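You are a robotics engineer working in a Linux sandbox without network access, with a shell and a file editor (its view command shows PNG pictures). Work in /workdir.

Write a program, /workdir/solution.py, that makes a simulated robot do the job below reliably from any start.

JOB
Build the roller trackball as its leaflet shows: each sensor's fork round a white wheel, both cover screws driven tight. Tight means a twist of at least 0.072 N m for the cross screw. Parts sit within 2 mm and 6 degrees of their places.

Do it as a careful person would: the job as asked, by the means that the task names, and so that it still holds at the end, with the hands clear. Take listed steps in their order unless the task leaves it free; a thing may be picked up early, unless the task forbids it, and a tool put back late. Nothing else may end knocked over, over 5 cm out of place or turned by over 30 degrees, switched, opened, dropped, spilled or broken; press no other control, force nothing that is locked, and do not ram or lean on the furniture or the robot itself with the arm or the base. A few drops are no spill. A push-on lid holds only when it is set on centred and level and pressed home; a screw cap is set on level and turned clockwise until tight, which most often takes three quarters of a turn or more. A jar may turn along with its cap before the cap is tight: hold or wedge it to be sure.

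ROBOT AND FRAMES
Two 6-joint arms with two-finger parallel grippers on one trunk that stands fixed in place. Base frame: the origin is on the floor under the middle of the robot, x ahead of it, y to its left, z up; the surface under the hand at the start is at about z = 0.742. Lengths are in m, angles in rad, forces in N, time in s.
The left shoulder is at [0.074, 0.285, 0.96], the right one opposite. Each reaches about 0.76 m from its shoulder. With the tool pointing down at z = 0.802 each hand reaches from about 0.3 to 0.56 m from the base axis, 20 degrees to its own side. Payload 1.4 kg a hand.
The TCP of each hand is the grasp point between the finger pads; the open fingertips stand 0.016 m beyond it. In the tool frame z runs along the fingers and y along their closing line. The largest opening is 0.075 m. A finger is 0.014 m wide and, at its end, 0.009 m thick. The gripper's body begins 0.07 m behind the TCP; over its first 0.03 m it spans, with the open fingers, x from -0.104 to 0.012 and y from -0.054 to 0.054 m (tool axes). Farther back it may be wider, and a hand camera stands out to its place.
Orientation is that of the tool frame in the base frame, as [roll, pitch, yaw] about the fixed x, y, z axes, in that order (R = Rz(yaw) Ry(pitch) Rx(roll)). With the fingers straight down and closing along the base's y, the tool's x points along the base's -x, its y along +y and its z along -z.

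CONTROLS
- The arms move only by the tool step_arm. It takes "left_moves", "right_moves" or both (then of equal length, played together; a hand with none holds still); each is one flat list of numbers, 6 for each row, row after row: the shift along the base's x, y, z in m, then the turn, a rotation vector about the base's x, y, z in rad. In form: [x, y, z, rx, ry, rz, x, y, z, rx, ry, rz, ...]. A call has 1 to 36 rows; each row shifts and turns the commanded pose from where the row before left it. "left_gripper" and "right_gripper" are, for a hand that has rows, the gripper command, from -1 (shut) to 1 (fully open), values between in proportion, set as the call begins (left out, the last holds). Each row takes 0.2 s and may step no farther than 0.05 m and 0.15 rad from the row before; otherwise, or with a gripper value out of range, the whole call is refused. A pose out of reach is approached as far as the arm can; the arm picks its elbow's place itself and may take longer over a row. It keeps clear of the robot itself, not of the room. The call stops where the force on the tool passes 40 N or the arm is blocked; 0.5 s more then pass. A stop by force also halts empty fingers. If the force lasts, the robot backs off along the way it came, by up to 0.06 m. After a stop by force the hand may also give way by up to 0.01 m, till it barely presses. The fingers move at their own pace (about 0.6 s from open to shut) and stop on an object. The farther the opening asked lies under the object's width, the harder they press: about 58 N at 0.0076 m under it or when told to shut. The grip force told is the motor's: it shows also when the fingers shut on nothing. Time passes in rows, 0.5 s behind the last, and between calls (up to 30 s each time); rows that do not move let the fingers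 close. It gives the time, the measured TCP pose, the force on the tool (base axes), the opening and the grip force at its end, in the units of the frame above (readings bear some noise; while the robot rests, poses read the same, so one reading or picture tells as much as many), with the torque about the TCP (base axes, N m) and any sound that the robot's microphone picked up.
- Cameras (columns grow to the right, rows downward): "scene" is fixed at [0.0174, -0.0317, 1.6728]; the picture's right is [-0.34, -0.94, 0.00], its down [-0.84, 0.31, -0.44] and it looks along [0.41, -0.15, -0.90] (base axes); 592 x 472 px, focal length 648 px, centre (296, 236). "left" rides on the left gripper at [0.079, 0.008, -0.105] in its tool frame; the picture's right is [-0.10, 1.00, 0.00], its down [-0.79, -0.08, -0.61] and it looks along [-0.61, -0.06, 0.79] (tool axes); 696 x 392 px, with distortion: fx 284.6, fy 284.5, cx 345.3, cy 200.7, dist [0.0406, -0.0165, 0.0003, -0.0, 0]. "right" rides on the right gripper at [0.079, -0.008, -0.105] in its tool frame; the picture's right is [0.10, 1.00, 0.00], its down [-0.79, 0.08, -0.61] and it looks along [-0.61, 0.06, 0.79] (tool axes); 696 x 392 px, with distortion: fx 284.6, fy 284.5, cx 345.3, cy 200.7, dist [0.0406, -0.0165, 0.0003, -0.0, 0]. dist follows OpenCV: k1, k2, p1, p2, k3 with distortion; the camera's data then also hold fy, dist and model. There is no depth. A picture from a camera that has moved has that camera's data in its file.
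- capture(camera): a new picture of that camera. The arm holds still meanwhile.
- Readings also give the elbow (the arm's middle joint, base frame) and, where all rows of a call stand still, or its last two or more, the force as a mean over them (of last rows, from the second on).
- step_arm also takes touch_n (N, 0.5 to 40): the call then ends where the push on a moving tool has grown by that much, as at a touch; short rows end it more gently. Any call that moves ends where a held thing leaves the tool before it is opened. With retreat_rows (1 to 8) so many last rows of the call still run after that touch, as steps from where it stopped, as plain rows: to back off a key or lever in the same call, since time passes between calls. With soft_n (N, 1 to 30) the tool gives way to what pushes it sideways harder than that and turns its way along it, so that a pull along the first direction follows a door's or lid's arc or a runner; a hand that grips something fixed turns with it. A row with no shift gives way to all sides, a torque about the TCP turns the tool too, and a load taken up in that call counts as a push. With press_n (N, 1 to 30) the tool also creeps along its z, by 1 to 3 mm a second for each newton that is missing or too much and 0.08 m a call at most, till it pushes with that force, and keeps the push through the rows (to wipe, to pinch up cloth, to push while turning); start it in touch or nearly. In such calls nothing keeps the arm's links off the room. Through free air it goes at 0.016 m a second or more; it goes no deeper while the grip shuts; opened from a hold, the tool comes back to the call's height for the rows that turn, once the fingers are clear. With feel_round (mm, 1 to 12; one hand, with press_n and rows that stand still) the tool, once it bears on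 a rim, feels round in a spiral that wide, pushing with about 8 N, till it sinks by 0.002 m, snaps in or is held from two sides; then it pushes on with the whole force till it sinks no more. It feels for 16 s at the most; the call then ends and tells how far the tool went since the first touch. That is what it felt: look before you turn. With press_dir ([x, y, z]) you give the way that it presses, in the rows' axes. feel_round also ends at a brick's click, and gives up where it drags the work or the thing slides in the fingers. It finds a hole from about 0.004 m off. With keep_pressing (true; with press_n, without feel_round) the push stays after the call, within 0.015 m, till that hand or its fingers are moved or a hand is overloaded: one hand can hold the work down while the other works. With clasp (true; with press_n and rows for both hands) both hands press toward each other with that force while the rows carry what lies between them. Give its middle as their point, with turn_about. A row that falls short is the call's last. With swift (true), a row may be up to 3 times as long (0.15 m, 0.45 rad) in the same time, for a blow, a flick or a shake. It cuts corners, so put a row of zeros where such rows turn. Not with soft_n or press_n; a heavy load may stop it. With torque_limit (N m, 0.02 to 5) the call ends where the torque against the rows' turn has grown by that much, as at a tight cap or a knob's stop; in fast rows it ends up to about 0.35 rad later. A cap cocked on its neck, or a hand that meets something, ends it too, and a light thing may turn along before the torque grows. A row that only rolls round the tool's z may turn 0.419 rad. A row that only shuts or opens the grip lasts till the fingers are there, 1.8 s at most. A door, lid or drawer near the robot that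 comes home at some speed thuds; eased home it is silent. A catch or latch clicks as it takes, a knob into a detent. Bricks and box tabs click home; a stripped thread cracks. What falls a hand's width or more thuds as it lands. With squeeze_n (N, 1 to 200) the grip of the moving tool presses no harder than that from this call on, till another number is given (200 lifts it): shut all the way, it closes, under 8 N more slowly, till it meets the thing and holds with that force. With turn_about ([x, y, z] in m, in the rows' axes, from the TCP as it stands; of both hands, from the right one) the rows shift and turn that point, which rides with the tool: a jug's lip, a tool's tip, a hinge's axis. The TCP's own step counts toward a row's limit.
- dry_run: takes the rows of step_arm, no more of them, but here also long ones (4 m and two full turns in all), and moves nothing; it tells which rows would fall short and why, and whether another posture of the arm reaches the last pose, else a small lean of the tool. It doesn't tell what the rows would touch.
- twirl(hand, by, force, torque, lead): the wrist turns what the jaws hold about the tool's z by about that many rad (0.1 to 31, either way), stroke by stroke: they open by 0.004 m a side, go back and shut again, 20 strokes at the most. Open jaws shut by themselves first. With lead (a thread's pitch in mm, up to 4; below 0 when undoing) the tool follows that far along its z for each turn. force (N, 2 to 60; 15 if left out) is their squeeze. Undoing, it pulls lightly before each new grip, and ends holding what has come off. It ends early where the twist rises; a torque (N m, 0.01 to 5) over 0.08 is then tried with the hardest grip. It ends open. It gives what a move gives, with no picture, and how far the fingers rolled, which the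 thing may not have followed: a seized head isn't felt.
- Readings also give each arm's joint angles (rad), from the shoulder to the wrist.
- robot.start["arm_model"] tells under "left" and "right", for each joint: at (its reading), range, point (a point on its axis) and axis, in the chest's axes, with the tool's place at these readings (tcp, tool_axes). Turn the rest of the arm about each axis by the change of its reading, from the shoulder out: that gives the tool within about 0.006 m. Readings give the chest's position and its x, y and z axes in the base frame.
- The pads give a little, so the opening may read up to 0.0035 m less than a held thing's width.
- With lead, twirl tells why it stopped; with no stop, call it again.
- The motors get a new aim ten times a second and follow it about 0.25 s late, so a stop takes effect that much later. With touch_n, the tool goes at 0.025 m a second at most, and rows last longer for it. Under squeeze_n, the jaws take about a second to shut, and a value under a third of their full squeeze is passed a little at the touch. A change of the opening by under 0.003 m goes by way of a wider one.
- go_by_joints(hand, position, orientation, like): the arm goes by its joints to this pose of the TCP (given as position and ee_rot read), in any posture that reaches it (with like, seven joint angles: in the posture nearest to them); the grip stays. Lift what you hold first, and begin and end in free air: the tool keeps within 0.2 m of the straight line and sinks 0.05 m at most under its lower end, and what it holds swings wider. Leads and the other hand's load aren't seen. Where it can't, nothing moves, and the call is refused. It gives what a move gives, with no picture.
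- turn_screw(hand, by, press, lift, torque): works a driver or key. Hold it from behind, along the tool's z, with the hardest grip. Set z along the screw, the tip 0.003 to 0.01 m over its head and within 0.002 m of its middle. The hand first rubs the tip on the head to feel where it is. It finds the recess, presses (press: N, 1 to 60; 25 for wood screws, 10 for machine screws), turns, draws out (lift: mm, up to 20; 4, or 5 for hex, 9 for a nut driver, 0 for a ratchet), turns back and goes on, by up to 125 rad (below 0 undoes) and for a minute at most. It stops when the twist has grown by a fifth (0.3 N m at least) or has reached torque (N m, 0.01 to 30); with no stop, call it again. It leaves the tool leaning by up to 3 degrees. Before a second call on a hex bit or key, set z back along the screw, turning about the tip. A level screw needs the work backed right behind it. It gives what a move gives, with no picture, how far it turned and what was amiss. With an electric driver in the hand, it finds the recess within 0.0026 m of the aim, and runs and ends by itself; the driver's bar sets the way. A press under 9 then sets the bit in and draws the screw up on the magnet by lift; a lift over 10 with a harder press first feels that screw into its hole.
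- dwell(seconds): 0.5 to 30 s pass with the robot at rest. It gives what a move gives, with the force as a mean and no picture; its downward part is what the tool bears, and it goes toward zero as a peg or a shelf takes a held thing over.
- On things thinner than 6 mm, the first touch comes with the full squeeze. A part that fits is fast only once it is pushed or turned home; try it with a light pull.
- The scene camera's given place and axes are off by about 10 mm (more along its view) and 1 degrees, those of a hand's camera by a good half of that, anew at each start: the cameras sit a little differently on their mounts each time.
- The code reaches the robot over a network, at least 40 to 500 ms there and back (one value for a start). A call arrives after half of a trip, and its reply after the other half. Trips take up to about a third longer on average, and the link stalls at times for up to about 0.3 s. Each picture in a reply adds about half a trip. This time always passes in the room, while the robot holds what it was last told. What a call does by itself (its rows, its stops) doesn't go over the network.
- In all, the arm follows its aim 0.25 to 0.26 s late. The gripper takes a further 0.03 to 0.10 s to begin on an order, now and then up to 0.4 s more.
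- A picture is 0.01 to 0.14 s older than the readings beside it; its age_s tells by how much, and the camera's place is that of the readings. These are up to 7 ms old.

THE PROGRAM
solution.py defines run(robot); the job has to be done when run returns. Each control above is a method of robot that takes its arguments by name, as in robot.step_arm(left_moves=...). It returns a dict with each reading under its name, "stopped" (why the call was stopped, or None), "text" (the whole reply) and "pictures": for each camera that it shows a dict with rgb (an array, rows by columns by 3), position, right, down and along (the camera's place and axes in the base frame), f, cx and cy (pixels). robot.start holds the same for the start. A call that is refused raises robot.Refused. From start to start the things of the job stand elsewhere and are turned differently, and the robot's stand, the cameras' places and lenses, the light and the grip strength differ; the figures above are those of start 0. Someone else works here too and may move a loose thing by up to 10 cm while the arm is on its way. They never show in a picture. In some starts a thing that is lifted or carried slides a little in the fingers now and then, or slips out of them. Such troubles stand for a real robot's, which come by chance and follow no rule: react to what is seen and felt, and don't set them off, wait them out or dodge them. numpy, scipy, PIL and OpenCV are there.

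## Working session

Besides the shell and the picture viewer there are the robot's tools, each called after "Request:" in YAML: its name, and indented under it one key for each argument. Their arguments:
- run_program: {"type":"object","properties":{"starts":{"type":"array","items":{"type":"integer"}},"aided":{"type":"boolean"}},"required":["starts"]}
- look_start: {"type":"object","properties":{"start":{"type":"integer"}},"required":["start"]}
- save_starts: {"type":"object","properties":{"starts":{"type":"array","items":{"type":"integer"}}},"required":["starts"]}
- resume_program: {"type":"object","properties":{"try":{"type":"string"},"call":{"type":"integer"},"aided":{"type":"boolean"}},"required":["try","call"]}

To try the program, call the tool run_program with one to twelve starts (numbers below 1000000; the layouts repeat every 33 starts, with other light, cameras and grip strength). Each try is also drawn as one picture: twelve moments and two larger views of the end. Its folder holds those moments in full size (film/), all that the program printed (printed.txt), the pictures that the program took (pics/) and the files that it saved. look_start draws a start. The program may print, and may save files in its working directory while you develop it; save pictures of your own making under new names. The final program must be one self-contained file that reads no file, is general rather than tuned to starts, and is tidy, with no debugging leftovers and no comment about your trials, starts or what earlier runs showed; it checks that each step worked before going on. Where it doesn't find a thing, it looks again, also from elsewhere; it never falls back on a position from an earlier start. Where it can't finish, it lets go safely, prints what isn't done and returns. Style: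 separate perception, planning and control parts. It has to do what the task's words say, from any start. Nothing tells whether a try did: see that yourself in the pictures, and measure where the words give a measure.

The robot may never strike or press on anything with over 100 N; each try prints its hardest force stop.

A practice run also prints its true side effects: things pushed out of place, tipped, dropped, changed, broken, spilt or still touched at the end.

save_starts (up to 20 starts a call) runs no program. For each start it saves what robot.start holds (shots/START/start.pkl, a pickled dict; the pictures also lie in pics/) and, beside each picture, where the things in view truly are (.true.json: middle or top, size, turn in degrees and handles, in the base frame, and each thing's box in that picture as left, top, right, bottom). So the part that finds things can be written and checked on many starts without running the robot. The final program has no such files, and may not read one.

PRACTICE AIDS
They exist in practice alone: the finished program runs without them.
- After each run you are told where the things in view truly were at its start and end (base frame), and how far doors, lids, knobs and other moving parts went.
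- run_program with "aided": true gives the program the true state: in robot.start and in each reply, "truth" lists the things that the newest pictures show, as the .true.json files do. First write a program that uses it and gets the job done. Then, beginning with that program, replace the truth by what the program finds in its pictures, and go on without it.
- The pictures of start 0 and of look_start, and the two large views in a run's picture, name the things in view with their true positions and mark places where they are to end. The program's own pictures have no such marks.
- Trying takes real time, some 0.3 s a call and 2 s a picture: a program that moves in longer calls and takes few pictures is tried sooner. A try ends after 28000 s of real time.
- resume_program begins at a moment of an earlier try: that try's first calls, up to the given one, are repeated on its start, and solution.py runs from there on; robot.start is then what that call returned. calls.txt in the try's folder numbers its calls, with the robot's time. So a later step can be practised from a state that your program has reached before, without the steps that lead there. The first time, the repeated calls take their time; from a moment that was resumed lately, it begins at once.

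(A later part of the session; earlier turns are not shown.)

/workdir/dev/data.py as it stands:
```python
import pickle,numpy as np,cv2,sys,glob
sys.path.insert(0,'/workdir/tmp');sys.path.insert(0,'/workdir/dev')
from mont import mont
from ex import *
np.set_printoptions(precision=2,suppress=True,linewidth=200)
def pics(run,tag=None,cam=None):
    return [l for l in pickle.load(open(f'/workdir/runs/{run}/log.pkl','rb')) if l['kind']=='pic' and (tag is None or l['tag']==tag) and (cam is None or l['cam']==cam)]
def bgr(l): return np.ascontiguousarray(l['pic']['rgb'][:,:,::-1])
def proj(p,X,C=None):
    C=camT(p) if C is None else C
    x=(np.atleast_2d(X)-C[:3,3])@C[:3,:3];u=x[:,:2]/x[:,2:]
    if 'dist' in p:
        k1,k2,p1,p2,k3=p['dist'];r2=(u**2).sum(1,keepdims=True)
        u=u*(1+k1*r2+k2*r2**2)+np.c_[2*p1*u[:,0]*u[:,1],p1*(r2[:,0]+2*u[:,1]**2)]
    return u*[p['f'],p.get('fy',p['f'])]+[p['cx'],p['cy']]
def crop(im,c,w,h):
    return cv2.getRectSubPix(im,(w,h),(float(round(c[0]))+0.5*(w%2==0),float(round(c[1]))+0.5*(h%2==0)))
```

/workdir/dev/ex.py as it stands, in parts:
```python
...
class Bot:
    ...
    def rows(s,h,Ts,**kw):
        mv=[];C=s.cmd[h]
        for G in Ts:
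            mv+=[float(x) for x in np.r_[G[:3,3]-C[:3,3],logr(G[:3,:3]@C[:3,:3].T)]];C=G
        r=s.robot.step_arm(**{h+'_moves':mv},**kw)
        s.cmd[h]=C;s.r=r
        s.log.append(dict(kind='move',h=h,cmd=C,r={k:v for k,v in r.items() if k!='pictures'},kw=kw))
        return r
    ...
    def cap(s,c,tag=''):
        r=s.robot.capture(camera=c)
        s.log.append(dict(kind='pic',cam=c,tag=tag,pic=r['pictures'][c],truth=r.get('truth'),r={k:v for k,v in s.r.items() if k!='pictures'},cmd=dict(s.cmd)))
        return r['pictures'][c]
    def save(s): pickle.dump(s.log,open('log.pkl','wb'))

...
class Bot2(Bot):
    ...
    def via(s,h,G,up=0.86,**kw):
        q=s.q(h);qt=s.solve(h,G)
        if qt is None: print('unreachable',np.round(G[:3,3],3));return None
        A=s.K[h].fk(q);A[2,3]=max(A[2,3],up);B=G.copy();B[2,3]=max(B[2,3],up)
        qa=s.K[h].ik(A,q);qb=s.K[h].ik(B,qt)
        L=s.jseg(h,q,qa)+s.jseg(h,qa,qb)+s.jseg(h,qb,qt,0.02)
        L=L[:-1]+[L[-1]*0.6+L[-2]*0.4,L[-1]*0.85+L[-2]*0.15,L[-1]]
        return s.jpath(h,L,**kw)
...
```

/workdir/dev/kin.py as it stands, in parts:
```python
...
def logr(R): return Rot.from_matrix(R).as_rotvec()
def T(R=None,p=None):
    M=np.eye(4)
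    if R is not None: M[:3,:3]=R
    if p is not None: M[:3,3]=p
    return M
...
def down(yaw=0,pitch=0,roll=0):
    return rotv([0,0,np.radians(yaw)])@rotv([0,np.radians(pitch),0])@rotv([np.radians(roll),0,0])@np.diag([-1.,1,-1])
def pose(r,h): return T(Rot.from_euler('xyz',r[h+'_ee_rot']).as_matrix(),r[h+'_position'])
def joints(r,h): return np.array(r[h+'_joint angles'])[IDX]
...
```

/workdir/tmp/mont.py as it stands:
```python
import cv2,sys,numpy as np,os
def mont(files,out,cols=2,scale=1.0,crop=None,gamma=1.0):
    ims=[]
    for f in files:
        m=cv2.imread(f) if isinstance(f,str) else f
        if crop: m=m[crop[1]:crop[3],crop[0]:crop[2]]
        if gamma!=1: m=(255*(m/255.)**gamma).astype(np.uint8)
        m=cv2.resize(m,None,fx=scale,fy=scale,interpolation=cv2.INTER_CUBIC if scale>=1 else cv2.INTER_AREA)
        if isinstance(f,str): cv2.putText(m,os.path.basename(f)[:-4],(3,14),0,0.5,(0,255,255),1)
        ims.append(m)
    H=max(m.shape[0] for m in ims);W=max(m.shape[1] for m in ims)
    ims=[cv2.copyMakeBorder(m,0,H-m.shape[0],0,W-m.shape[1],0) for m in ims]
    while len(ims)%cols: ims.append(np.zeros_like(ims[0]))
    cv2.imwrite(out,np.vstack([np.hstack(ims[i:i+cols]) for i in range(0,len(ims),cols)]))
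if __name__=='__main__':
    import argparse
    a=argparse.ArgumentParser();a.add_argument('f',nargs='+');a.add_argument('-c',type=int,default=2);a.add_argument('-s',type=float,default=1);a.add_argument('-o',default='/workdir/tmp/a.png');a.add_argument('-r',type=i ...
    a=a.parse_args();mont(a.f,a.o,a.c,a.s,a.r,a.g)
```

View /workdir/tmp/a.png

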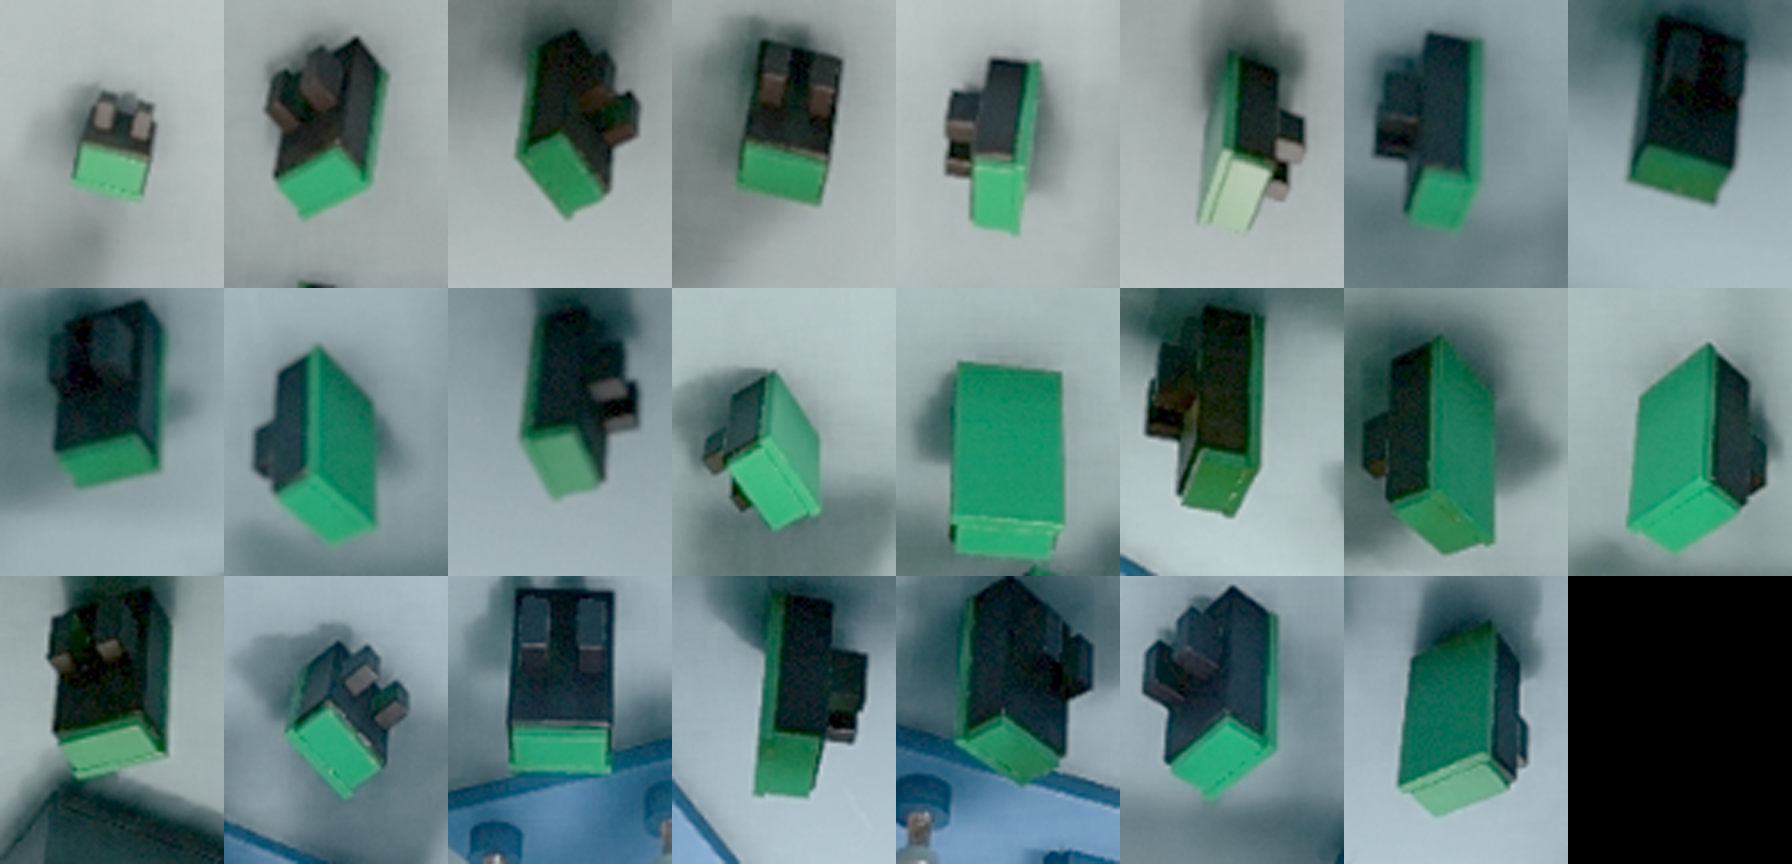

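View /workdir/tmp/b.png

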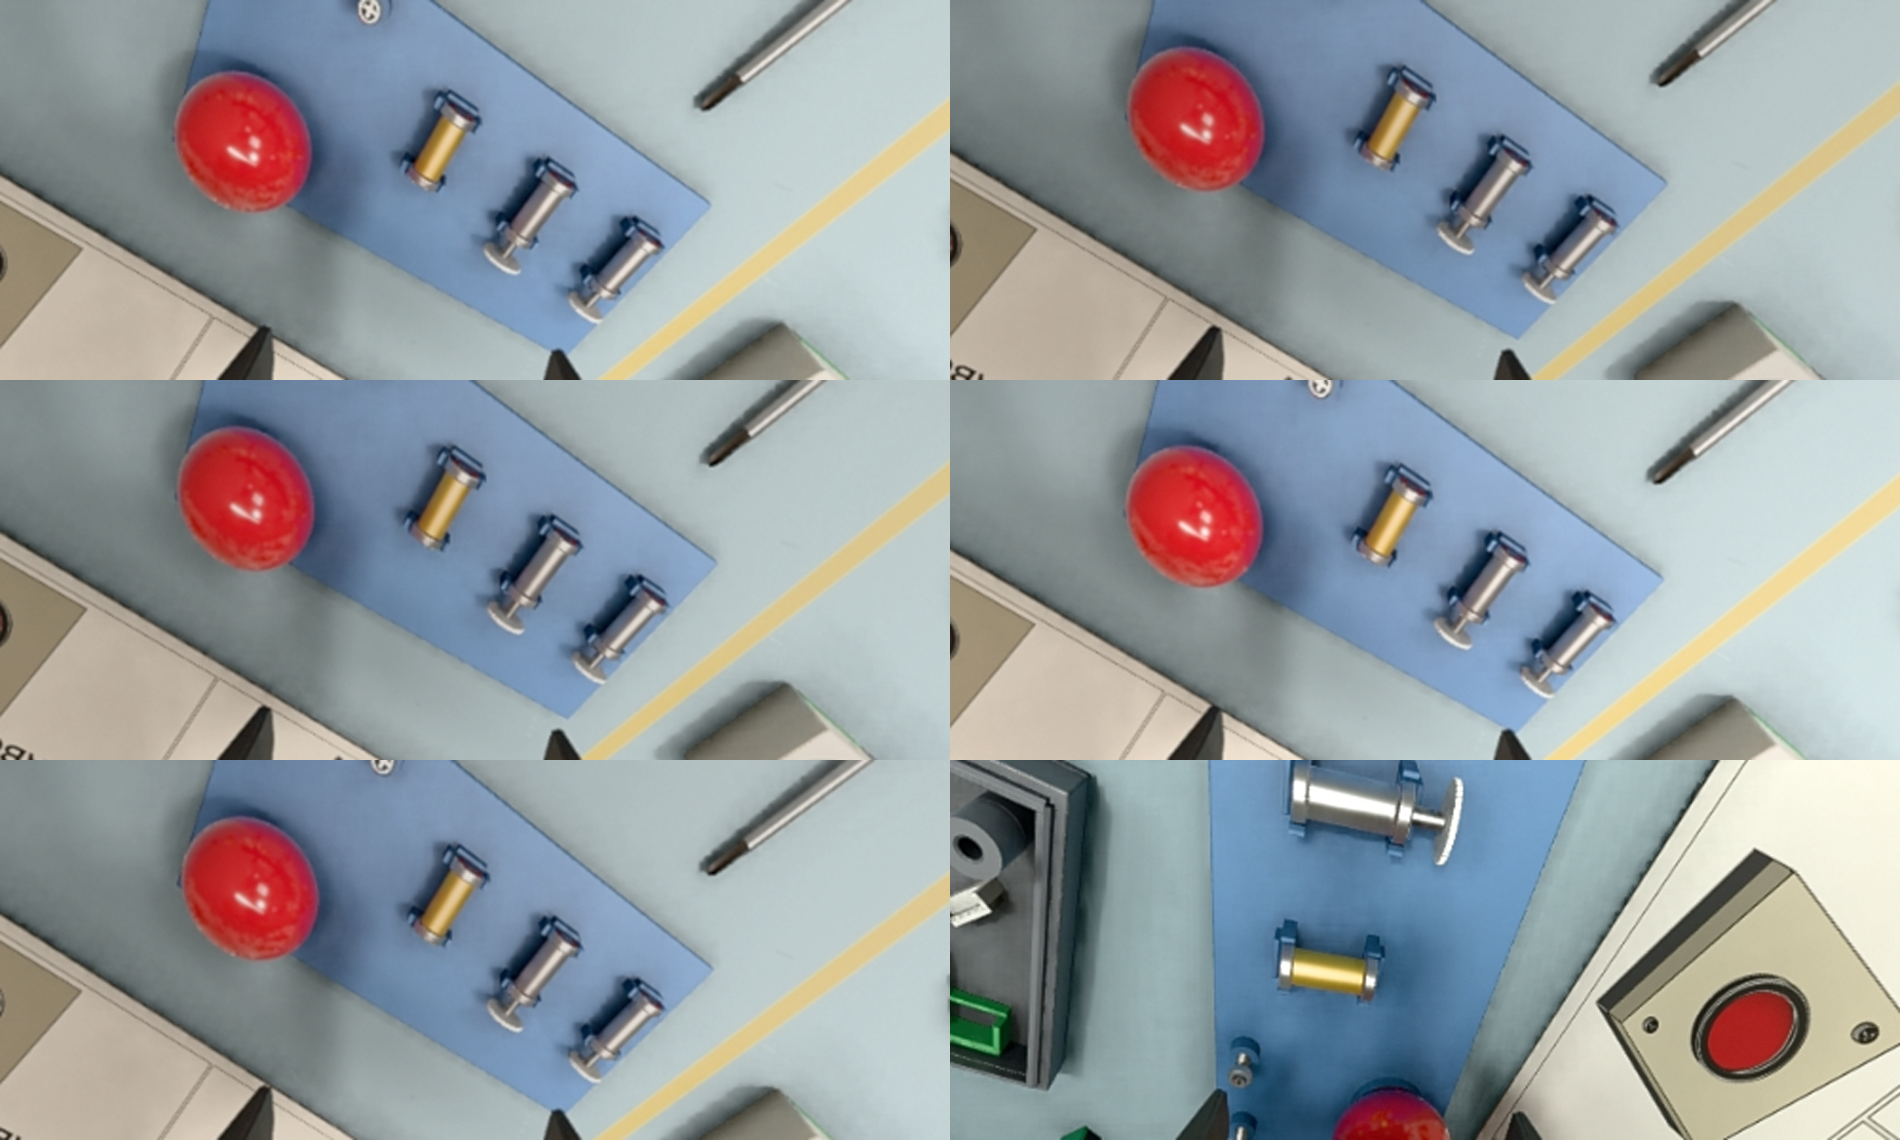

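```bash
cd /workdir; python3 - <<'E'
import sys;sys.path.insert(0,'dev')
from data import *
log=pickle.load(open('runs/007_start0/log.pkl','rb'))
for i,l in enumerate(log):
    if l['kind']=='move':
        P=pose(l['r'],l['h']);
        if i>28 and i<52: print(i,l['r']['stopped'],l['cmd'][:3,3]*1000,(P[:3,3]-l['cmd'][:3,3])*1000,np.degrees(logr(P[:3,:3]@l['cmd'][:3,:3].T)),joints(l['r'],l['h']),l.get('want'),[k for k in l['r'] if k not in log[0]['r'] and 'allow' not in k])
    elif i>28 and i<52: print(l['tag'])
print(log[38]['r']['text'][-600:])
E
```

```text
29 None [ 405.94 -285.91  789.73] [ 6.26  4.11 52.67] [-0.83 -0.67  0.33] [0.07 0.18 2.25 0.2  1.6  0.03] [ 0.04  0.29  2.33 -0.    1.58  0.02] []
sensor
31 None [ 405.75 -305.42  789.92] [ 6.35  6.22 52.78] [1.18 0.29 0.67] [0.08 0.49 1.76 1.02 1.98 1.81] [0.07 0.54 1.87 0.83 2.   1.82] []
sensor
33 None [ 371.1  -301.39  865.24] [ 2.3   3.19 40.56] [-2.15  0.55 -1.31] [-0.01  0.34  1.72  1.17  1.31 -1.15] None []
34 None [ 389.11 -285.64  790.38] [ 4.19  1.84 53.02] [-0.93 -2.15 -0.44] [-0.03  0.39  1.91  0.93  1.16 -1.81] [-0.05  0.5   1.95  0.81  1.15 -1.83] []
sensor
36 None [454.15 -92.29 813.42] [19.65  8.89 82.38] [ 2.15 -4.96  3.42] [ 0.49  1.02  0.62  1.43  1.58 -0.04] [0.48 1.01 0.94 1.2  1.57 0.02] ['right hand out of reach, approached as far as the arm can']
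rest
38 None [440.04 -89.85 811.63] [37.16  7.95 89.17] [-3.18 24.17 41.56] [ 0.49  1.02  0.61  1.42  1.58 -0.03] [0.58 0.56 1.77 0.44 1.94 0.74] ['right hand out of reach, approached as far as the arm can']
rest
40 None [ 439.92 -113.33  811.94] [39.28 32.23 91.06] [-18.85  14.58 -36.75] [ 0.49  1.02  0.59  1.43  1.58 -0.03] [ 0.38  0.52  1.83  0.4   1.21 -0.71] ['right hand out of reach, approached as far as the arm can']
rest
42 None [ 435.39 -101.79  811.97] [43.81 20.99 91.23] [-11.45  19.91   2.47] [ 0.49  1.02  0.59  1.43  1.58 -0.03] [0.49 0.47 1.94 0.21 1.58 0.02] ['right hand out of reach, approached as far as the arm can']
rest
44 None [ 464.65 -104.15  812.89] [11.85 21.85 86.31] [  2.97   5.57 102.49] [ 0.49  1.03  0.6   1.43  1.58 -0.03] [0.42 0.81 1.28 1.07 1.74 1.7 ] ['right hand out of reach, approached as far as the arm can']
rest
46 None [ 447.04 -103.21  813.58] [29.46 20.11 85.82] [-10.96   1.6  -74.95] [ 0.49  1.02  0.61  1.43  1.58 -0.06] [ 0.47  0.74  1.41  0.95  1.31 -1.39] ['right hand out of reach, approached as far as the arm can']
rest
48 None [ 274.33 -270.96  809.36] [199.07 185.66  86.24] [ 0.77 -4.93 26.45] [ 0.49  1.03  0.62  1.43  1.58 -0.07] [0.13 0.2  2.31 0.63 1.57 0.03] ['right hand out of reach, approached as far as the arm can']
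cover
50 None [ 275.02 -273.05  808.42] [203.18 190.65  93.68] [ 6.39 21.05 94.98] [ 0.49  1.02  0.59  1.43  1.58 -0.07] [ 0.26 -0.01  2.53  0.53  2.    1.37] ['right hand out of reach, approached as far as the arm can']
cover
tion: [0.4772, -0.0819, 0.9008]
right_ee_rot: [-3.128, 0.091, -2.629]
right_force: [-3.3, -3.1, -2.7]
right_moment: [0.14, -0.21, 0.02]
right_width: 0.075
right_finger_force: 0.1
right_joint angles: [0.489, 1.019, 0.0, 0.607, 1.422, 1.581, -0.026]
right_elbow: [0.2752, -0.1821, 1.0956]
right hand out of reach, approached as far as the arm can: row 1 (row 1: joint 4 at its end (1 is at the shoulder); short by 0.033 m and 0.035 rad)
right joints allow a turn about the tool's z of: [2.094, -2.094]
chest position: [-0.0, -0.0, 0.9601]
chest axes: [[1.0, 0.0, 0.0], [0.0, 1.0, 0.0], [0.0, 0.0, 1.0]]
```

```bash
cd /workdir; python3 - <<'E'
import sys;sys.path.insert(0,'dev')
from data import *
for run in ('007_start0','007_start2','007_start8','007_start17'):
  log=pickle.load(open(f'runs/{run}/log.pkl','rb'))
  base=set(log[0]['r'])
  print(run);k=0
  for i,l in enumerate(log):
    if l['kind']=='move':
        P=pose(l['r'],l['h']);ex=[(k,l['r'][k]) for k in l['r'] if k not in base and 'allow' not in k and 'mean' not in k]
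        e=(P[:3,3]-K.fk(l['want'])[:3,3])*1000 if 'want' in l and i else None
        K=Kin(pickle.load(open('shots/0/start.pkl','rb')),'right')
        if run=='007_start0' and i<28 or run!='007_start0' and (ex or i%8==0): 
            print(i,e,joints(l['r'],l['h']),ex)
            k+=bool(ex)
            if k>2:break
E
```

```text
007_start0
0 None [-0.55  0.01  1.89  1.25  1.58 -0.01] []
2 [-1.79  1.7  -2.69] [0.78 0.41 2.06 0.68 1.57 0.04] []
4 [-2.3   0.37 -1.09] [0.62 0.36 2.12 0.67 1.57 0.73] []
6 [-1.37  0.32 -0.69] [0.52 0.23 2.31 0.61 1.57 1.5 ] []
8 [-0.39  0.43 -0.59] [ 0.92  0.33  2.16  0.65  1.57 -0.69] []
10 [-0.81 -0.05 41.71] [ 0.99  0.05  2.3   0.78  1.57 -1.49] [('right hand out of reach, approached as far as the arm can', "row 11 (row 11: the arm would meet the robot's body; short by 0.012 m and 0.017 rad)")]
12 [-1.34  4.85 44.09] [0.79 0.66 1.57 1.27 1.56 0.01] []
14 [ 0.32  1.78 39.64] [ 0.63  0.1   2.27  0.83  1.07 -1.7 ] []
16 None [0.84 0.1  2.05 1.1  1.92 1.17] []
17 [-0.42  2.42 43.04] [0.87 0.19 2.15 0.91 2.07 1.71] []
19 [ 1.97 -0.55 41.74] [ 0.88 -0.01  2.39  0.46  2.    0.86] []
21 [ 0.55  0.67 41.04] [ 0.69 -0.1   2.48  0.39  1.22 -0.76] []
23 [ 1.36  5.06 44.67] [0.06 0.59 1.59 0.96 1.58 0.02] []
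25 [ 0.59  5.22 41.74] [0.13 0.3  2.06 0.49 2.   0.91] []
27 [-1.19  2.72 42.44] [-0.03  0.22  2.18  0.4   1.19 -0.84] []
007_start2
0 None [-0.55 -0.01  1.9   1.25  1.57 -0.02] []
8 [-0.85 -1.47 -0.3 ] [ 0.73  0.75  1.47  0.92  1.57 -0.74] []
24 [-1.13 -0.29 -1.35] [-0.13  0.78  1.48  0.55  1.17 -0.84] []
007_start8
0 None [-0.56 -0.    1.9   1.24  1.58 -0.02] []
8 [-0.33 -1.63 -0.66] [ 0.67  0.66  1.64  0.85  1.57 -0.73] []
32 [-2.27 -1.01 -2.96] [ 0.14  0.58  1.81  0.86  1.16 -1.82] []
40 [ 1.66  4.04 14.03] [0.38 1.06 0.77 1.31 1.74 1.69] []
48 [-4.3  -1.63 -3.29] [-0.03  0.02  2.52  0.51  1.16 -1.32] []
007_start17
0 None [-0.56 -0.01  1.91  1.24  1.57 -0.02] []
8 [ 0.29 -0.17  0.27] [ 0.79  0.71  1.53  0.9   1.57 -0.73] []
32 [-0.8  -0.39 -0.24] [ 0.39  0.88  1.28  1.09  1.16 -1.8 ] []
40 [-0.29 -0.15 -1.7 ] [0.26 0.56 1.79 0.79 1.57 0.02] []
48 [-0.22 -0.02  0.94] [ 0.93  0.98  1.02  1.13  1.57 -1.08] []
```

```bash
cd /workdir
cat > solution.py <<'E'
import sys;sys.path.insert(0,'/workdir/dev')
from ex import *
def run(robot):
    b=Bot2(robot)
    b.via('left',T(down(-20,10),[0.30,0.20,0.90]))
    b.via('right',T(down(0,10),[0.36,-0.30,0.90]))
    for h in('left','right'):
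        for g in (1,0.2,-0.55,-1):
            b.rows(h,[b.cmd[h]]*4,**{h+'_gripper':g});b.cap(h,'fing')
    H=[np.array(t['centre']) for t in robot.start['truth'] if t['name']=='trackball housing']
    if H and H[0][1]<-0.3:
        h='right';p=H[0]
        b.via(h,T(down(0,-10),[p[0]-0.01,p[1]+0.085,0.775]))
        b.via(h,T(down(0,-10),[p[0]-0.03,p[1]-0.03,0.775]),up=0.7)
        b.via(h,T(down(0,-10),[p[0]-0.03,p[1]-0.03,0.9]))
    b.save()
E
```

```text
(no output)
```

Request:
run_program:
  starts: [11,0,1,3,4,5,6,7]
  aided: true

```text
start 11: the program ran to its end; ended at 31 s after 21 calls; force stops 0; side effects: none; picture: runs/008_start11/film.png
truly, at the start (base frame, m): trackball housing middle [0.525, -0.326, 0.762], turned 118.0 degrees; encoder roller middle [0.537, 0.023, 0.76], turned -96.0 degrees; encoder roller middle [0.531, -0.028, 0.76], turned -96.0 degrees; brass idler roller middle [0.52, -0.078, 0.76], turned -96.0 degrees; optical fork sensor middle [0.341, -0.016, 0.756], turned -149.0 degrees; optical fork sensor middle [0.318, -0.071, 0.756], turned -42.0 degrees; red ball middle [0.542, -0.137, 0.779], turned -101.0 degrees; trackball cover middle [0.393, -0.175, 0.757], turned -90.0 degrees; cross screw middle [0.487, -0.121, 0.758], turned 84.0 degrees; cross screw middle [0.482, -0.163, 0.758], turned 84.0 degrees; white trackball middle [0.318, -0.316, 0.76], turned 106.0 degrees; yellow parts tray middle [0.318, -0.316, 0.75], turned 106.0 degrees; blue screwdriver middle [0.389, 0.121, 0.757], turned -5.0 degrees; green plug middle [0.308, 0.231, 0.748], turned -90.0 degrees; red plug middle [0.353, 0.231, 0.748], turned -90.0 degrees; blue plug middle [0.398, 0.231, 0.748], turned -90.0 degrees
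truly, at the end (base frame, m): trackball housing middle [0.525, -0.362, 0.762], turned 131.0 degrees; encoder roller middle [0.537, 0.023, 0.76], turned -96.0 degrees; encoder roller middle [0.531, -0.028, 0.76], turned -96.0 degrees; brass idler roller middle [0.52, -0.078, 0.76], turned -96.0 degrees; optical fork sensor middle [0.341, -0.016, 0.756], turned -149.0 degrees; optical fork sensor middle [0.318, -0.071, 0.756], turned -42.0 degrees; red ball middle [0.542, -0.137, 0.779], turned -101.0 degrees; trackball cover middle [0.393, -0.175, 0.757], turned -90.0 degrees; cross screw middle [0.487, -0.121, 0.758], turned 84.0 degrees; cross screw middle [0.482, -0.163, 0.758], turned 84.0 degrees; green plug middle [0.308, 0.231, 0.748], turned -90.0 degrees; red plug middle [0.353, 0.231, 0.748], turned -90.0 degrees; blue screwdriver middle [0.389, 0.121, 0.757], turned -5.0 degrees; blue plug middle [0.398, 0.231, 0.748], turned -90.0 degrees; yellow plug middle [0.443, 0.231, 0.748], turned -90.0 degrees; white trackball middle [0.318, -0.316, 0.76], turned 106.0 degrees

start 0: the program ran to its end; ended at 21 s after 18 calls; force stops 0; side effects: none; picture: runs/008_start0/film.png
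truly, at the start (base frame, m): trackball housing middle [0.252, -0.121, 0.762], turned -170.0 degrees; encoder roller middle [0.455, 0.003, 0.76], turned -85.0 degrees; encoder roller middle [0.46, -0.048, 0.76], turned -85.0 degrees; brass idler roller middle [0.459, -0.099, 0.76], turned -85.0 degrees; optical fork sensor middle [0.405, -0.294, 0.756], turned -95.0 degrees; optical fork sensor middle [0.455, -0.341, 0.756], turned 134.0 degrees; red ball middle [0.501, -0.164, 0.775], turned 95.0 degrees; trackball cover middle [0.275, -0.279, 0.757], turned -102.0 degrees; cross screw middle [0.435, -0.148, 0.758], turned 95.0 degrees; cross screw middle [0.439, -0.19, 0.758], turned 95.0 degrees; blue screwdriver middle [0.285, -0.005, 0.757], turned -8.0 degrees; white trackball middle [0.348, -0.402, 0.76], turned 75.0 degrees; blue plug middle [0.298, 0.131, 0.748], turned -90.0 degrees; red plug middle [0.253, 0.131, 0.748], turned -90.0 degrees; yellow parts tray middle [0.348, -0.402, 0.75], turned 75.0 degrees; yellow plug middle [0.343, 0.131, 0.748], turned -90.0 degrees
truly, at the end (base frame, m): trackball housing middle [0.252, -0.121, 0.762], turned -170.0 degrees; encoder roller middle [0.455, 0.003, 0.76], turned -85.0 degrees; encoder roller middle [0.46, -0.048, 0.76], turned -85.0 degrees; brass idler roller middle [0.459, -0.099, 0.76], turned -85.0 degrees; optical fork sensor middle [0.405, -0.294, 0.756], turned -95.0 degrees; optical fork sensor middle [0.455, -0.341, 0.756], turned 134.0 degrees; red ball middle [0.501, -0.164, 0.775], turned 95.0 degrees; trackball cover middle [0.275, -0.279, 0.757], turned -102.0 degrees; cross screw middle [0.435, -0.148, 0.758], turned 95.0 degrees; cross screw middle [0.439, -0.19, 0.758], turned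 95.0 degrees; blue plug middle [0.298, 0.131, 0.748], turned -90.0 degrees; white trackball middle [0.348, -0.402, 0.76], turned 75.0 degrees; yellow plug middle [0.343, 0.131, 0.748], turned -90.0 degrees; red plug middle [0.253, 0.131, 0.748], turned -90.0 degrees; yellow parts tray middle [0.348, -0.402, 0.75], turned 75.0 degrees; green plug middle [0.208, 0.131, 0.748], turned -90.0 degrees

start 1: the program ran to its end; ended at 20 s after 18 calls; force stops 0; side effects: none; picture: runs/008_start1/film.png
truly, at the start (base frame, m): trackball housing middle [0.244, -0.144, 0.762], turned -12.0 degrees; encoder roller middle [0.41, 0.021, 0.76], turned -88.0 degrees; encoder roller middle [0.411, -0.03, 0.76], turned -88.0 degrees; brass idler roller middle [0.407, -0.081, 0.76], turned -88.0 degrees; optical fork sensor middle [0.296, -0.361, 0.756], turned 156.0 degrees; optical fork sensor middle [0.345, -0.303, 0.756], turned -42.0 degrees; red ball middle [0.445, -0.149, 0.775], turned 92.0 degrees; trackball cover middle [0.203, -0.291, 0.757], turned 180.0 degrees; cross screw middle [0.38, -0.128, 0.758], turned 92.0 degrees; cross screw middle [0.381, -0.17, 0.758], turned 92.0 degrees; yellow plug middle [0.293, 0.131, 0.748], turned -90.0 degrees; blue plug middle [0.248, 0.131, 0.748], turned -90.0 degrees; wiring chart middle [0.619, 0.325, 0.875], turned -90.0 degrees; trackball leaflet middle [0.613, -0.223, 0.875], turned -96.0 degrees; roller rest middle [0.418, -0.071, 0.751], turned -88.0 degrees; blue screwdriver middle [0.244, -0.008, 0.757], turned -19.0 degrees
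truly, at the end (base frame, m): trackball housing middle [0.244, -0.144, 0.762], turned -12.0 degrees; encoder roller middle [0.41, 0.021, 0.76], turned -88.0 degrees; encoder roller middle [0.411, -0.03, 0.76], turned -88.0 degrees; brass idler roller middle [0.407, -0.081, 0.76], turned -88.0 degrees; optical fork sensor middle [0.296, -0.361, 0.756], turned 156.0 degrees; optical fork sensor middle [0.345, -0.303, 0.756], turned -42.0 degrees; red ball middle [0.445, -0.149, 0.775], turned 92.0 degrees; trackball cover middle [0.203, -0.291, 0.757], turned 180.0 degrees; cross screw middle [0.38, -0.128, 0.758], turned 92.0 degrees; cross screw middle [0.381, -0.17, 0.758], turned 92.0 degrees; yellow plug middle [0.293, 0.131, 0.748], turned -90.0 degrees; blue plug middle [0.248, 0.131, 0.748], turned -90.0 degrees; red plug middle [0.203, 0.131, 0.748], turned -90.0 degrees; blue screwdriver middle [0.244, -0.008, 0.757], turned -19.0 degrees; trackball leaflet middle [0.613, -0.223, 0.875], turned -96.0 degrees; roller rest middle [0.418, -0.071, 0.751], turned -88.0 degrees

start 3: the program ran to its end; ended at 19 s after 18 calls; force stops 0; side effects: none; picture: runs/008_start3/film.png
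truly, at the start (base frame, m): trackball housing middle [0.227, -0.023, 0.762], turned 165.0 degrees; encoder roller middle [0.418, 0.128, 0.76], turned -88.0 degrees; encoder roller middle [0.42, 0.077, 0.76], turned -88.0 degrees; brass idler roller middle [0.416, 0.026, 0.76], turned -88.0 degrees; optical fork sensor middle [0.431, -0.201, 0.756], turned 50.0 degrees; optical fork sensor middle [0.331, -0.058, 0.756], turned 172.0 degrees; red ball middle [0.455, -0.041, 0.775], turned 92.0 degrees; trackball cover middle [0.261, -0.181, 0.757], turned -106.0 degrees; cross screw middle [0.39, -0.021, 0.758], turned 92.0 degrees; cross screw middle [0.392, -0.063, 0.758], turned 92.0 degrees; blue screwdriver middle [0.247, 0.123, 0.757], turned 9.0 degrees; roller rest middle [0.428, 0.036, 0.751], turned -88.0 degrees; yellow plug middle [0.293, 0.231, 0.748], turned -90.0 degrees; blue plug middle [0.248, 0.231, 0.748], turned -90.0 degrees; red plug middle [0.203, 0.231, 0.748], turned -90.0 degrees; white trackball middle [0.333, -0.315, 0.76], turned 58.0 degrees
truly, at the end (base frame, m): trackball housing middle [0.227, -0.023, 0.762], turned 165.0 degrees; encoder roller middle [0.418, 0.128, 0.76], turned -88.0 degrees; encoder roller middle [0.42, 0.077, 0.76], turned -88.0 degrees; brass idler roller middle [0.416, 0.026, 0.76], turned -88.0 degrees; optical fork sensor middle [0.431, -0.201, 0.756], turned 50.0 degrees; optical fork sensor middle [0.331, -0.058, 0.756], turned 172.0 degrees; red ball middle [0.455, -0.041, 0.775], turned 92.0 degrees; trackball cover middle [0.261, -0.181, 0.757], turned -106.0 degrees; cross screw middle [0.39, -0.021, 0.758], turned 92.0 degrees; cross screw middle [0.392, -0.063, 0.758], turned 92.0 degrees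; white trackball middle [0.333, -0.315, 0.76], turned 58.0 degrees; yellow plug middle [0.293, 0.231, 0.748], turned -90.0 degrees; yellow parts tray middle [0.333, -0.315, 0.75], turned 58.0 degrees; blue plug middle [0.248, 0.231, 0.748], turned -90.0 degrees; blue screwdriver middle [0.247, 0.123, 0.757], turned 9.0 degrees; red plug middle [0.203, 0.231, 0.748], turned -90.0 degrees

start 4: the program ran to its end; ended at 20 s after 18 calls; force stops 0; side effects: none; picture: runs/008_start4/film.png
truly, at the start (base frame, m): trackball housing middle [0.375, -0.088, 0.762], turned 4.0 degrees; encoder roller middle [0.512, 0.114, 0.76], turned -86.0 degrees; encoder roller middle [0.515, 0.063, 0.76], turned -86.0 degrees; brass idler roller middle [0.513, 0.012, 0.76], turned -86.0 degrees; optical fork sensor middle [0.269, -0.303, 0.756], turned 30.0 degrees; optical fork sensor middle [0.515, -0.226, 0.756], turned 1.0 degrees; red ball middle [0.554, -0.054, 0.775], turned 94.0 degrees; trackball cover middle [0.381, -0.235, 0.757], turned -92.0 degrees; cross screw middle [0.488, -0.037, 0.758], turned 94.0 degrees; cross screw middle [0.491, -0.078, 0.758], turned 94.0 degrees; red plug middle [0.303, 0.181, 0.748], turned -90.0 degrees; green plug middle [0.258, 0.181, 0.748], turned -90.0 degrees; blue plug middle [0.348, 0.181, 0.748], turned -90.0 degrees; white trackball middle [0.311, -0.368, 0.76], turned 123.0 degrees; yellow plug middle [0.393, 0.181, 0.748], turned -90.0 degrees; yellow parts tray middle [0.311, -0.368, 0.75], turned 123.0 degrees
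truly, at the end (base frame, m): trackball housing middle [0.375, -0.088, 0.762], turned 4.0 degrees; encoder roller middle [0.512, 0.114, 0.76], turned -86.0 degrees; encoder roller middle [0.515, 0.063, 0.76], turned -86.0 degrees; brass idler roller middle [0.513, 0.012, 0.76], turned -86.0 degrees; optical fork sensor middle [0.269, -0.303, 0.756], turned 30.0 degrees; optical fork sensor middle [0.515, -0.226, 0.756], turned 1.0 degrees; red ball middle [0.554, -0.054, 0.775], turned 94.0 degrees; trackball cover middle [0.381, -0.235, 0.757], turned -92.0 degrees; cross screw middle [0.488, -0.037, 0.758], turned 94.0 degrees; cross screw middle [0.491, -0.078, 0.758], turned 94.0 degrees; red plug middle [0.303, 0.181, 0.748], turned -90.0 degrees; green plug middle [0.258, 0.181, 0.748], turned -90.0 degrees; blue plug middle [0.348, 0.181, 0.748], turned -90.0 degrees; white trackball middle [0.311, -0.368, 0.76], turned 123.0 degrees; yellow parts tray middle [0.311, -0.368, 0.75], turned 123.0 degrees; yellow plug middle [0.393, 0.181, 0.748], turned -90.0 degrees

start 5: the program ran to its end; ended at 19 s after 18 calls; force stops 0; side effects: none; picture: runs/008_start5/film.png
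truly, at the start (base frame, m): trackball housing middle [0.321, -0.067, 0.762], turned 17.0 degrees; encoder roller middle [0.526, 0.083, 0.76], turned -89.0 degrees; encoder roller middle [0.527, 0.032, 0.76], turned -89.0 degrees; brass idler roller middle [0.523, -0.019, 0.76], turned -89.0 degrees; optical fork sensor middle [0.454, -0.176, 0.756], turned 133.0 degrees; optical fork sensor middle [0.48, -0.218, 0.756], turned -64.0 degrees; red ball middle [0.56, -0.087, 0.775], turned 91.0 degrees; trackball cover middle [0.326, -0.235, 0.757], turned -95.0 degrees; cross screw middle [0.497, -0.108, 0.758], turned 91.0 degrees; blue screwdriver middle [0.33, 0.074, 0.757], turned -22.0 degrees; red plug middle [0.303, 0.181, 0.748], turned -90.0 degrees; blue plug middle [0.348, 0.181, 0.748], turned -90.0 degrees; green plug middle [0.258, 0.181, 0.748], turned -90.0 degrees; yellow plug middle [0.393, 0.181, 0.748], turned -90.0 degrees; white trackball middle [0.305, -0.37, 0.76], turned 119.0 degrees; yellow parts tray middle [0.305, -0.37, 0.75], turned 119.0 degrees
truly, at the end (base frame, m): trackball housing middle [0.321, -0.067, 0.762], turned 17.0 degrees; encoder roller middle [0.526, 0.083, 0.76], turned -89.0 degrees; encoder roller middle [0.527, 0.032, 0.76], turned -89.0 degrees; brass idler roller middle [0.523, -0.019, 0.76], turned -89.0 degrees; optical fork sensor middle [0.454, -0.176, 0.756], turned 133.0 degrees; optical fork sensor middle [0.48, -0.218, 0.756], turned -64.0 degrees; red ball middle [0.56, -0.087, 0.775], turned 91.0 degrees; trackball cover middle [0.326, -0.235, 0.757], turned -95.0 degrees; cross screw middle [0.496, -0.066, 0.758], turned 91.0 degrees; cross screw middle [0.497, -0.108, 0.758], turned 91.0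 degrees; red plug middle [0.303, 0.181, 0.748], turned -90.0 degrees; green plug middle [0.258, 0.181, 0.748], turned -90.0 degrees; blue plug middle [0.348, 0.181, 0.748], turned -90.0 degrees; white trackball middle [0.305, -0.37, 0.76], turned 119.0 degrees; yellow parts tray middle [0.305, -0.37, 0.75], turned 119.0 degrees; yellow plug middle [0.393, 0.181, 0.748], turned -90.0 degrees

start 6: the program ran to its end; ended at 23 s after 18 calls; force stops 0; side effects: none; picture: runs/008_start6/film.png
truly, at the start (base frame, m): trackball housing middle [0.336, -0.006, 0.762], turned -96.0 degrees; encoder roller middle [0.522, 0.118, 0.76], turned -97.0 degrees; encoder roller middle [0.516, 0.067, 0.76], turned -97.0 degrees; brass idler roller middle [0.505, 0.017, 0.76], turned -96.0 degrees; optical fork sensor middle [0.597, -0.134, 0.756], turned 19.0 degrees; optical fork sensor middle [0.479, -0.245, 0.756], turned 92.0 degrees; red ball middle [0.533, -0.055, 0.775], turned 84.0 degrees; trackball cover middle [0.321, -0.186, 0.757], turned -177.0 degrees; cross screw middle [0.472, -0.026, 0.758], turned 84.0 degrees; cross screw middle [0.467, -0.067, 0.758], turned 84.0 degrees; white trackball middle [0.33, -0.322, 0.76], turned 107.0 degrees; yellow parts tray middle [0.33, -0.322, 0.75], turned 107.0 degrees; blue screwdriver middle [0.331, 0.139, 0.757], turned 16.0 degrees; green plug middle [0.258, 0.231, 0.748], turned -90.0 degrees; red plug middle [0.303, 0.231, 0.748], turned -90.0 degrees; blue plug middle [0.348, 0.231, 0.748], turned -90.0 degrees
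truly, at the end (base frame, m): trackball housing middle [0.336, -0.006, 0.762], turned -96.0 degrees; encoder roller middle [0.522, 0.118, 0.76], turned -97.0 degrees; encoder roller middle [0.516, 0.067, 0.76], turned -97.0 degrees; brass idler roller middle [0.505, 0.017, 0.76], turned -96.0 degrees; optical fork sensor middle [0.597, -0.134, 0.756], turned 19.0 degrees; optical fork sensor middle [0.479, -0.245, 0.756], turned 92.0 degrees; red ball middle [0.533, -0.055, 0.775], turned 84.0 degrees; trackball cover middle [0.321, -0.186, 0.757], turned -177.0 degrees; cross screw middle [0.472, -0.026, 0.758], turned 84.0 degrees; cross screw middle [0.467, -0.067, 0.758], turned 84.0 degrees; white trackball middle [0.33, -0.322, 0.76], turned 107.0 degrees; red plug middle [0.303, 0.231, 0.748], turned -90.0 degrees; blue screwdriver middle [0.331, 0.139, 0.757], turned 16.0 degrees; green plug middle [0.258, 0.231, 0.748], turned -90.0 degrees; yellow parts tray middle [0.33, -0.322, 0.75], turned 107.0 degrees; blue plug middle [0.348, 0.231, 0.748], turned -90.0 degrees

start 7: the program ran to its end; ended at 23 s after 18 calls; force stops 0; side effects: none; picture: runs/008_start7/film.png
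truly, at the start (base frame, m): trackball housing middle [0.297, -0.007, 0.762], turned -177.0 degrees; encoder roller middle [0.507, 0.133, 0.76], turned -81.0 degrees; encoder roller middle [0.515, 0.083, 0.76], turned -81.0 degrees; brass idler roller middle [0.517, 0.031, 0.76], turned -81.0 degrees; optical fork sensor middle [0.518, -0.137, 0.756], turned -39.0 degrees; optical fork sensor middle [0.337, -0.252, 0.756], turned -87.0 degrees; red ball middle [0.564, -0.03, 0.775], turned 99.0 degrees; trackball cover middle [0.361, -0.157, 0.757], turned -167.0 degrees; cross screw middle [0.497, -0.019, 0.758], turned 99.0 degrees; cross screw middle [0.504, -0.06, 0.758], turned 99.0 degrees; blue screwdriver middle [0.329, 0.098, 0.757], turned 5.0 degrees; red plug middle [0.303, 0.231, 0.748], turned -90.0 degrees; blue plug middle [0.348, 0.231, 0.748], turned -90.0 degrees; yellow plug middle [0.393, 0.231, 0.748], turned -90.0 degrees; white trackball middle [0.453, -0.329, 0.76], turned 122.0 degrees; yellow parts tray middle [0.453, -0.329, 0.75], turned 122.0 degrees
truly, at the end (base frame, m): trackball housing middle [0.297, -0.007, 0.762], turned -177.0 degrees; encoder roller middle [0.507, 0.133, 0.76], turned -81.0 degrees; encoder roller middle [0.515, 0.083, 0.76], turned -81.0 degrees; brass idler roller middle [0.517, 0.031, 0.76], turned -81.0 degrees; optical fork sensor middle [0.518, -0.137, 0.756], turned -39.0 degrees; optical fork sensor middle [0.337, -0.252, 0.756], turned -87.0 degrees; red ball middle [0.564, -0.03, 0.775], turned 99.0 degrees; trackball cover middle [0.361, -0.157, 0.757], turned -167.0 degrees; cross screw middle [0.497, -0.019, 0.758], turned 99.0 degrees; cross screw middle [0.504, -0.06, 0.758], turned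 99.0 degrees; red plug middle [0.303, 0.231, 0.748], turned -90.0 degrees; green plug middle [0.258, 0.231, 0.748], turned -90.0 degrees; blue plug middle [0.348, 0.231, 0.748], turned -90.0 degrees; white trackball middle [0.453, -0.329, 0.76], turned 122.0 degrees; blue screwdriver middle [0.329, 0.098, 0.757], turned 5.0 degrees; yellow plug middle [0.393, 0.231, 0.748], turned -90.0 degrees
```

```bash
cd /workdir; cat > solution.py <<'E'
import sys;sys.path.insert(0,'/workdir/dev')
from ex import *
def run(robot):
    b=Bot2(robot)
    h='right';p=[0.525,-0.326]
    b.rows(h,[b.cmd[h]]*4,right_gripper=-1)
    b.via(h,T(down(0,-10),[p[0]-0.01,p[1]+0.085,0.757]))
    b.via(h,T(down(0,-10),[p[0]-0.03,p[1]-0.07,0.757]),up=0.7)
    b.via(h,T(down(0,-10),[p[0]-0.03,p[1]-0.07,0.9]))
    b.save()
E
python3 - <<'E'
import sys;sys.path.insert(0,'dev')
from data import *
P=pics('008_start7','fing','right')
Q=pics('008_start4','fing','left')
mont([bgr(l)[130:392,60:620] for l in (P[0],P[2],P[3],Q[0],Q[2],Q[3])],'tmp/a.png',3,1.15,gamma=0.5)
print([l['r']['right_width'] for l in P])
E
```

```text
[0.0753, 0.0449, 0.0171, 0.0001]
```

Request:
run_program:
  starts: [11]

```text
start 11: the program ran to its end; ended at 12 s after 4 calls; force stops 0; side effects: none; picture: runs/009_start11/film.png
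truly, at the start (base frame, m): trackball housing middle [0.525, -0.326, 0.762], turned 118.0 degrees; encoder roller middle [0.537, 0.023, 0.76], turned -96.0 degrees; encoder roller middle [0.531, -0.028, 0.76], turned -96.0 degrees; brass idler roller middle [0.52, -0.078, 0.76], turned -96.0 degrees; optical fork sensor middle [0.341, -0.016, 0.756], turned -149.0 degrees; optical fork sensor middle [0.318, -0.071, 0.756], turned -42.0 degrees; red ball middle [0.542, -0.137, 0.779], turned -101.0 degrees; trackball cover middle [0.393, -0.175, 0.757], turned -90.0 degrees; cross screw middle [0.487, -0.121, 0.758], turned 84.0 degrees; cross screw middle [0.482, -0.163, 0.758], turned 84.0 degrees; white trackball middle [0.318, -0.316, 0.76], turned 106.0 degrees; yellow parts tray middle [0.318, -0.316, 0.75], turned 106.0 degrees; blue screwdriver middle [0.389, 0.121, 0.757], turned -5.0 degrees; green plug middle [0.308, 0.231, 0.748], turned -90.0 degrees; red plug middle [0.353, 0.231, 0.748], turned -90.0 degrees; blue plug middle [0.398, 0.231, 0.748], turned -90.0 degrees
truly, at the end (base frame, m): trackball housing middle [0.524, -0.41, 0.762], turned 97.0 degrees; encoder roller middle [0.537, 0.023, 0.76], turned -96.0 degrees; encoder roller middle [0.531, -0.028, 0.76], turned -96.0 degrees; brass idler roller middle [0.52, -0.078, 0.76], turned -96.0 degrees; optical fork sensor middle [0.341, -0.016, 0.756], turned -149.0 degrees; optical fork sensor middle [0.318, -0.071, 0.756], turned -42.0 degrees; red ball middle [0.542, -0.137, 0.779], turned -101.0 degrees; trackball cover middle [0.393, -0.175, 0.757], turned -90.0 degrees; cross screw middle [0.487, -0.121, 0.758], turned 84.0 degrees; cross screw middle [0.482, -0.163, 0.758],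 turned 84.0 degrees; white trackball middle [0.318, -0.316, 0.76], turned 106.0 degrees; yellow parts tray middle [0.318, -0.316, 0.75], turned 106.0 degrees; blue screwdriver middle [0.389, 0.121, 0.757], turned -5.0 degrees; green plug middle [0.308, 0.231, 0.748], turned -90.0 degrees; red plug middle [0.353, 0.231, 0.748], turned -90.0 degrees; blue plug middle [0.398, 0.231, 0.748], turned -90.0 degrees
```

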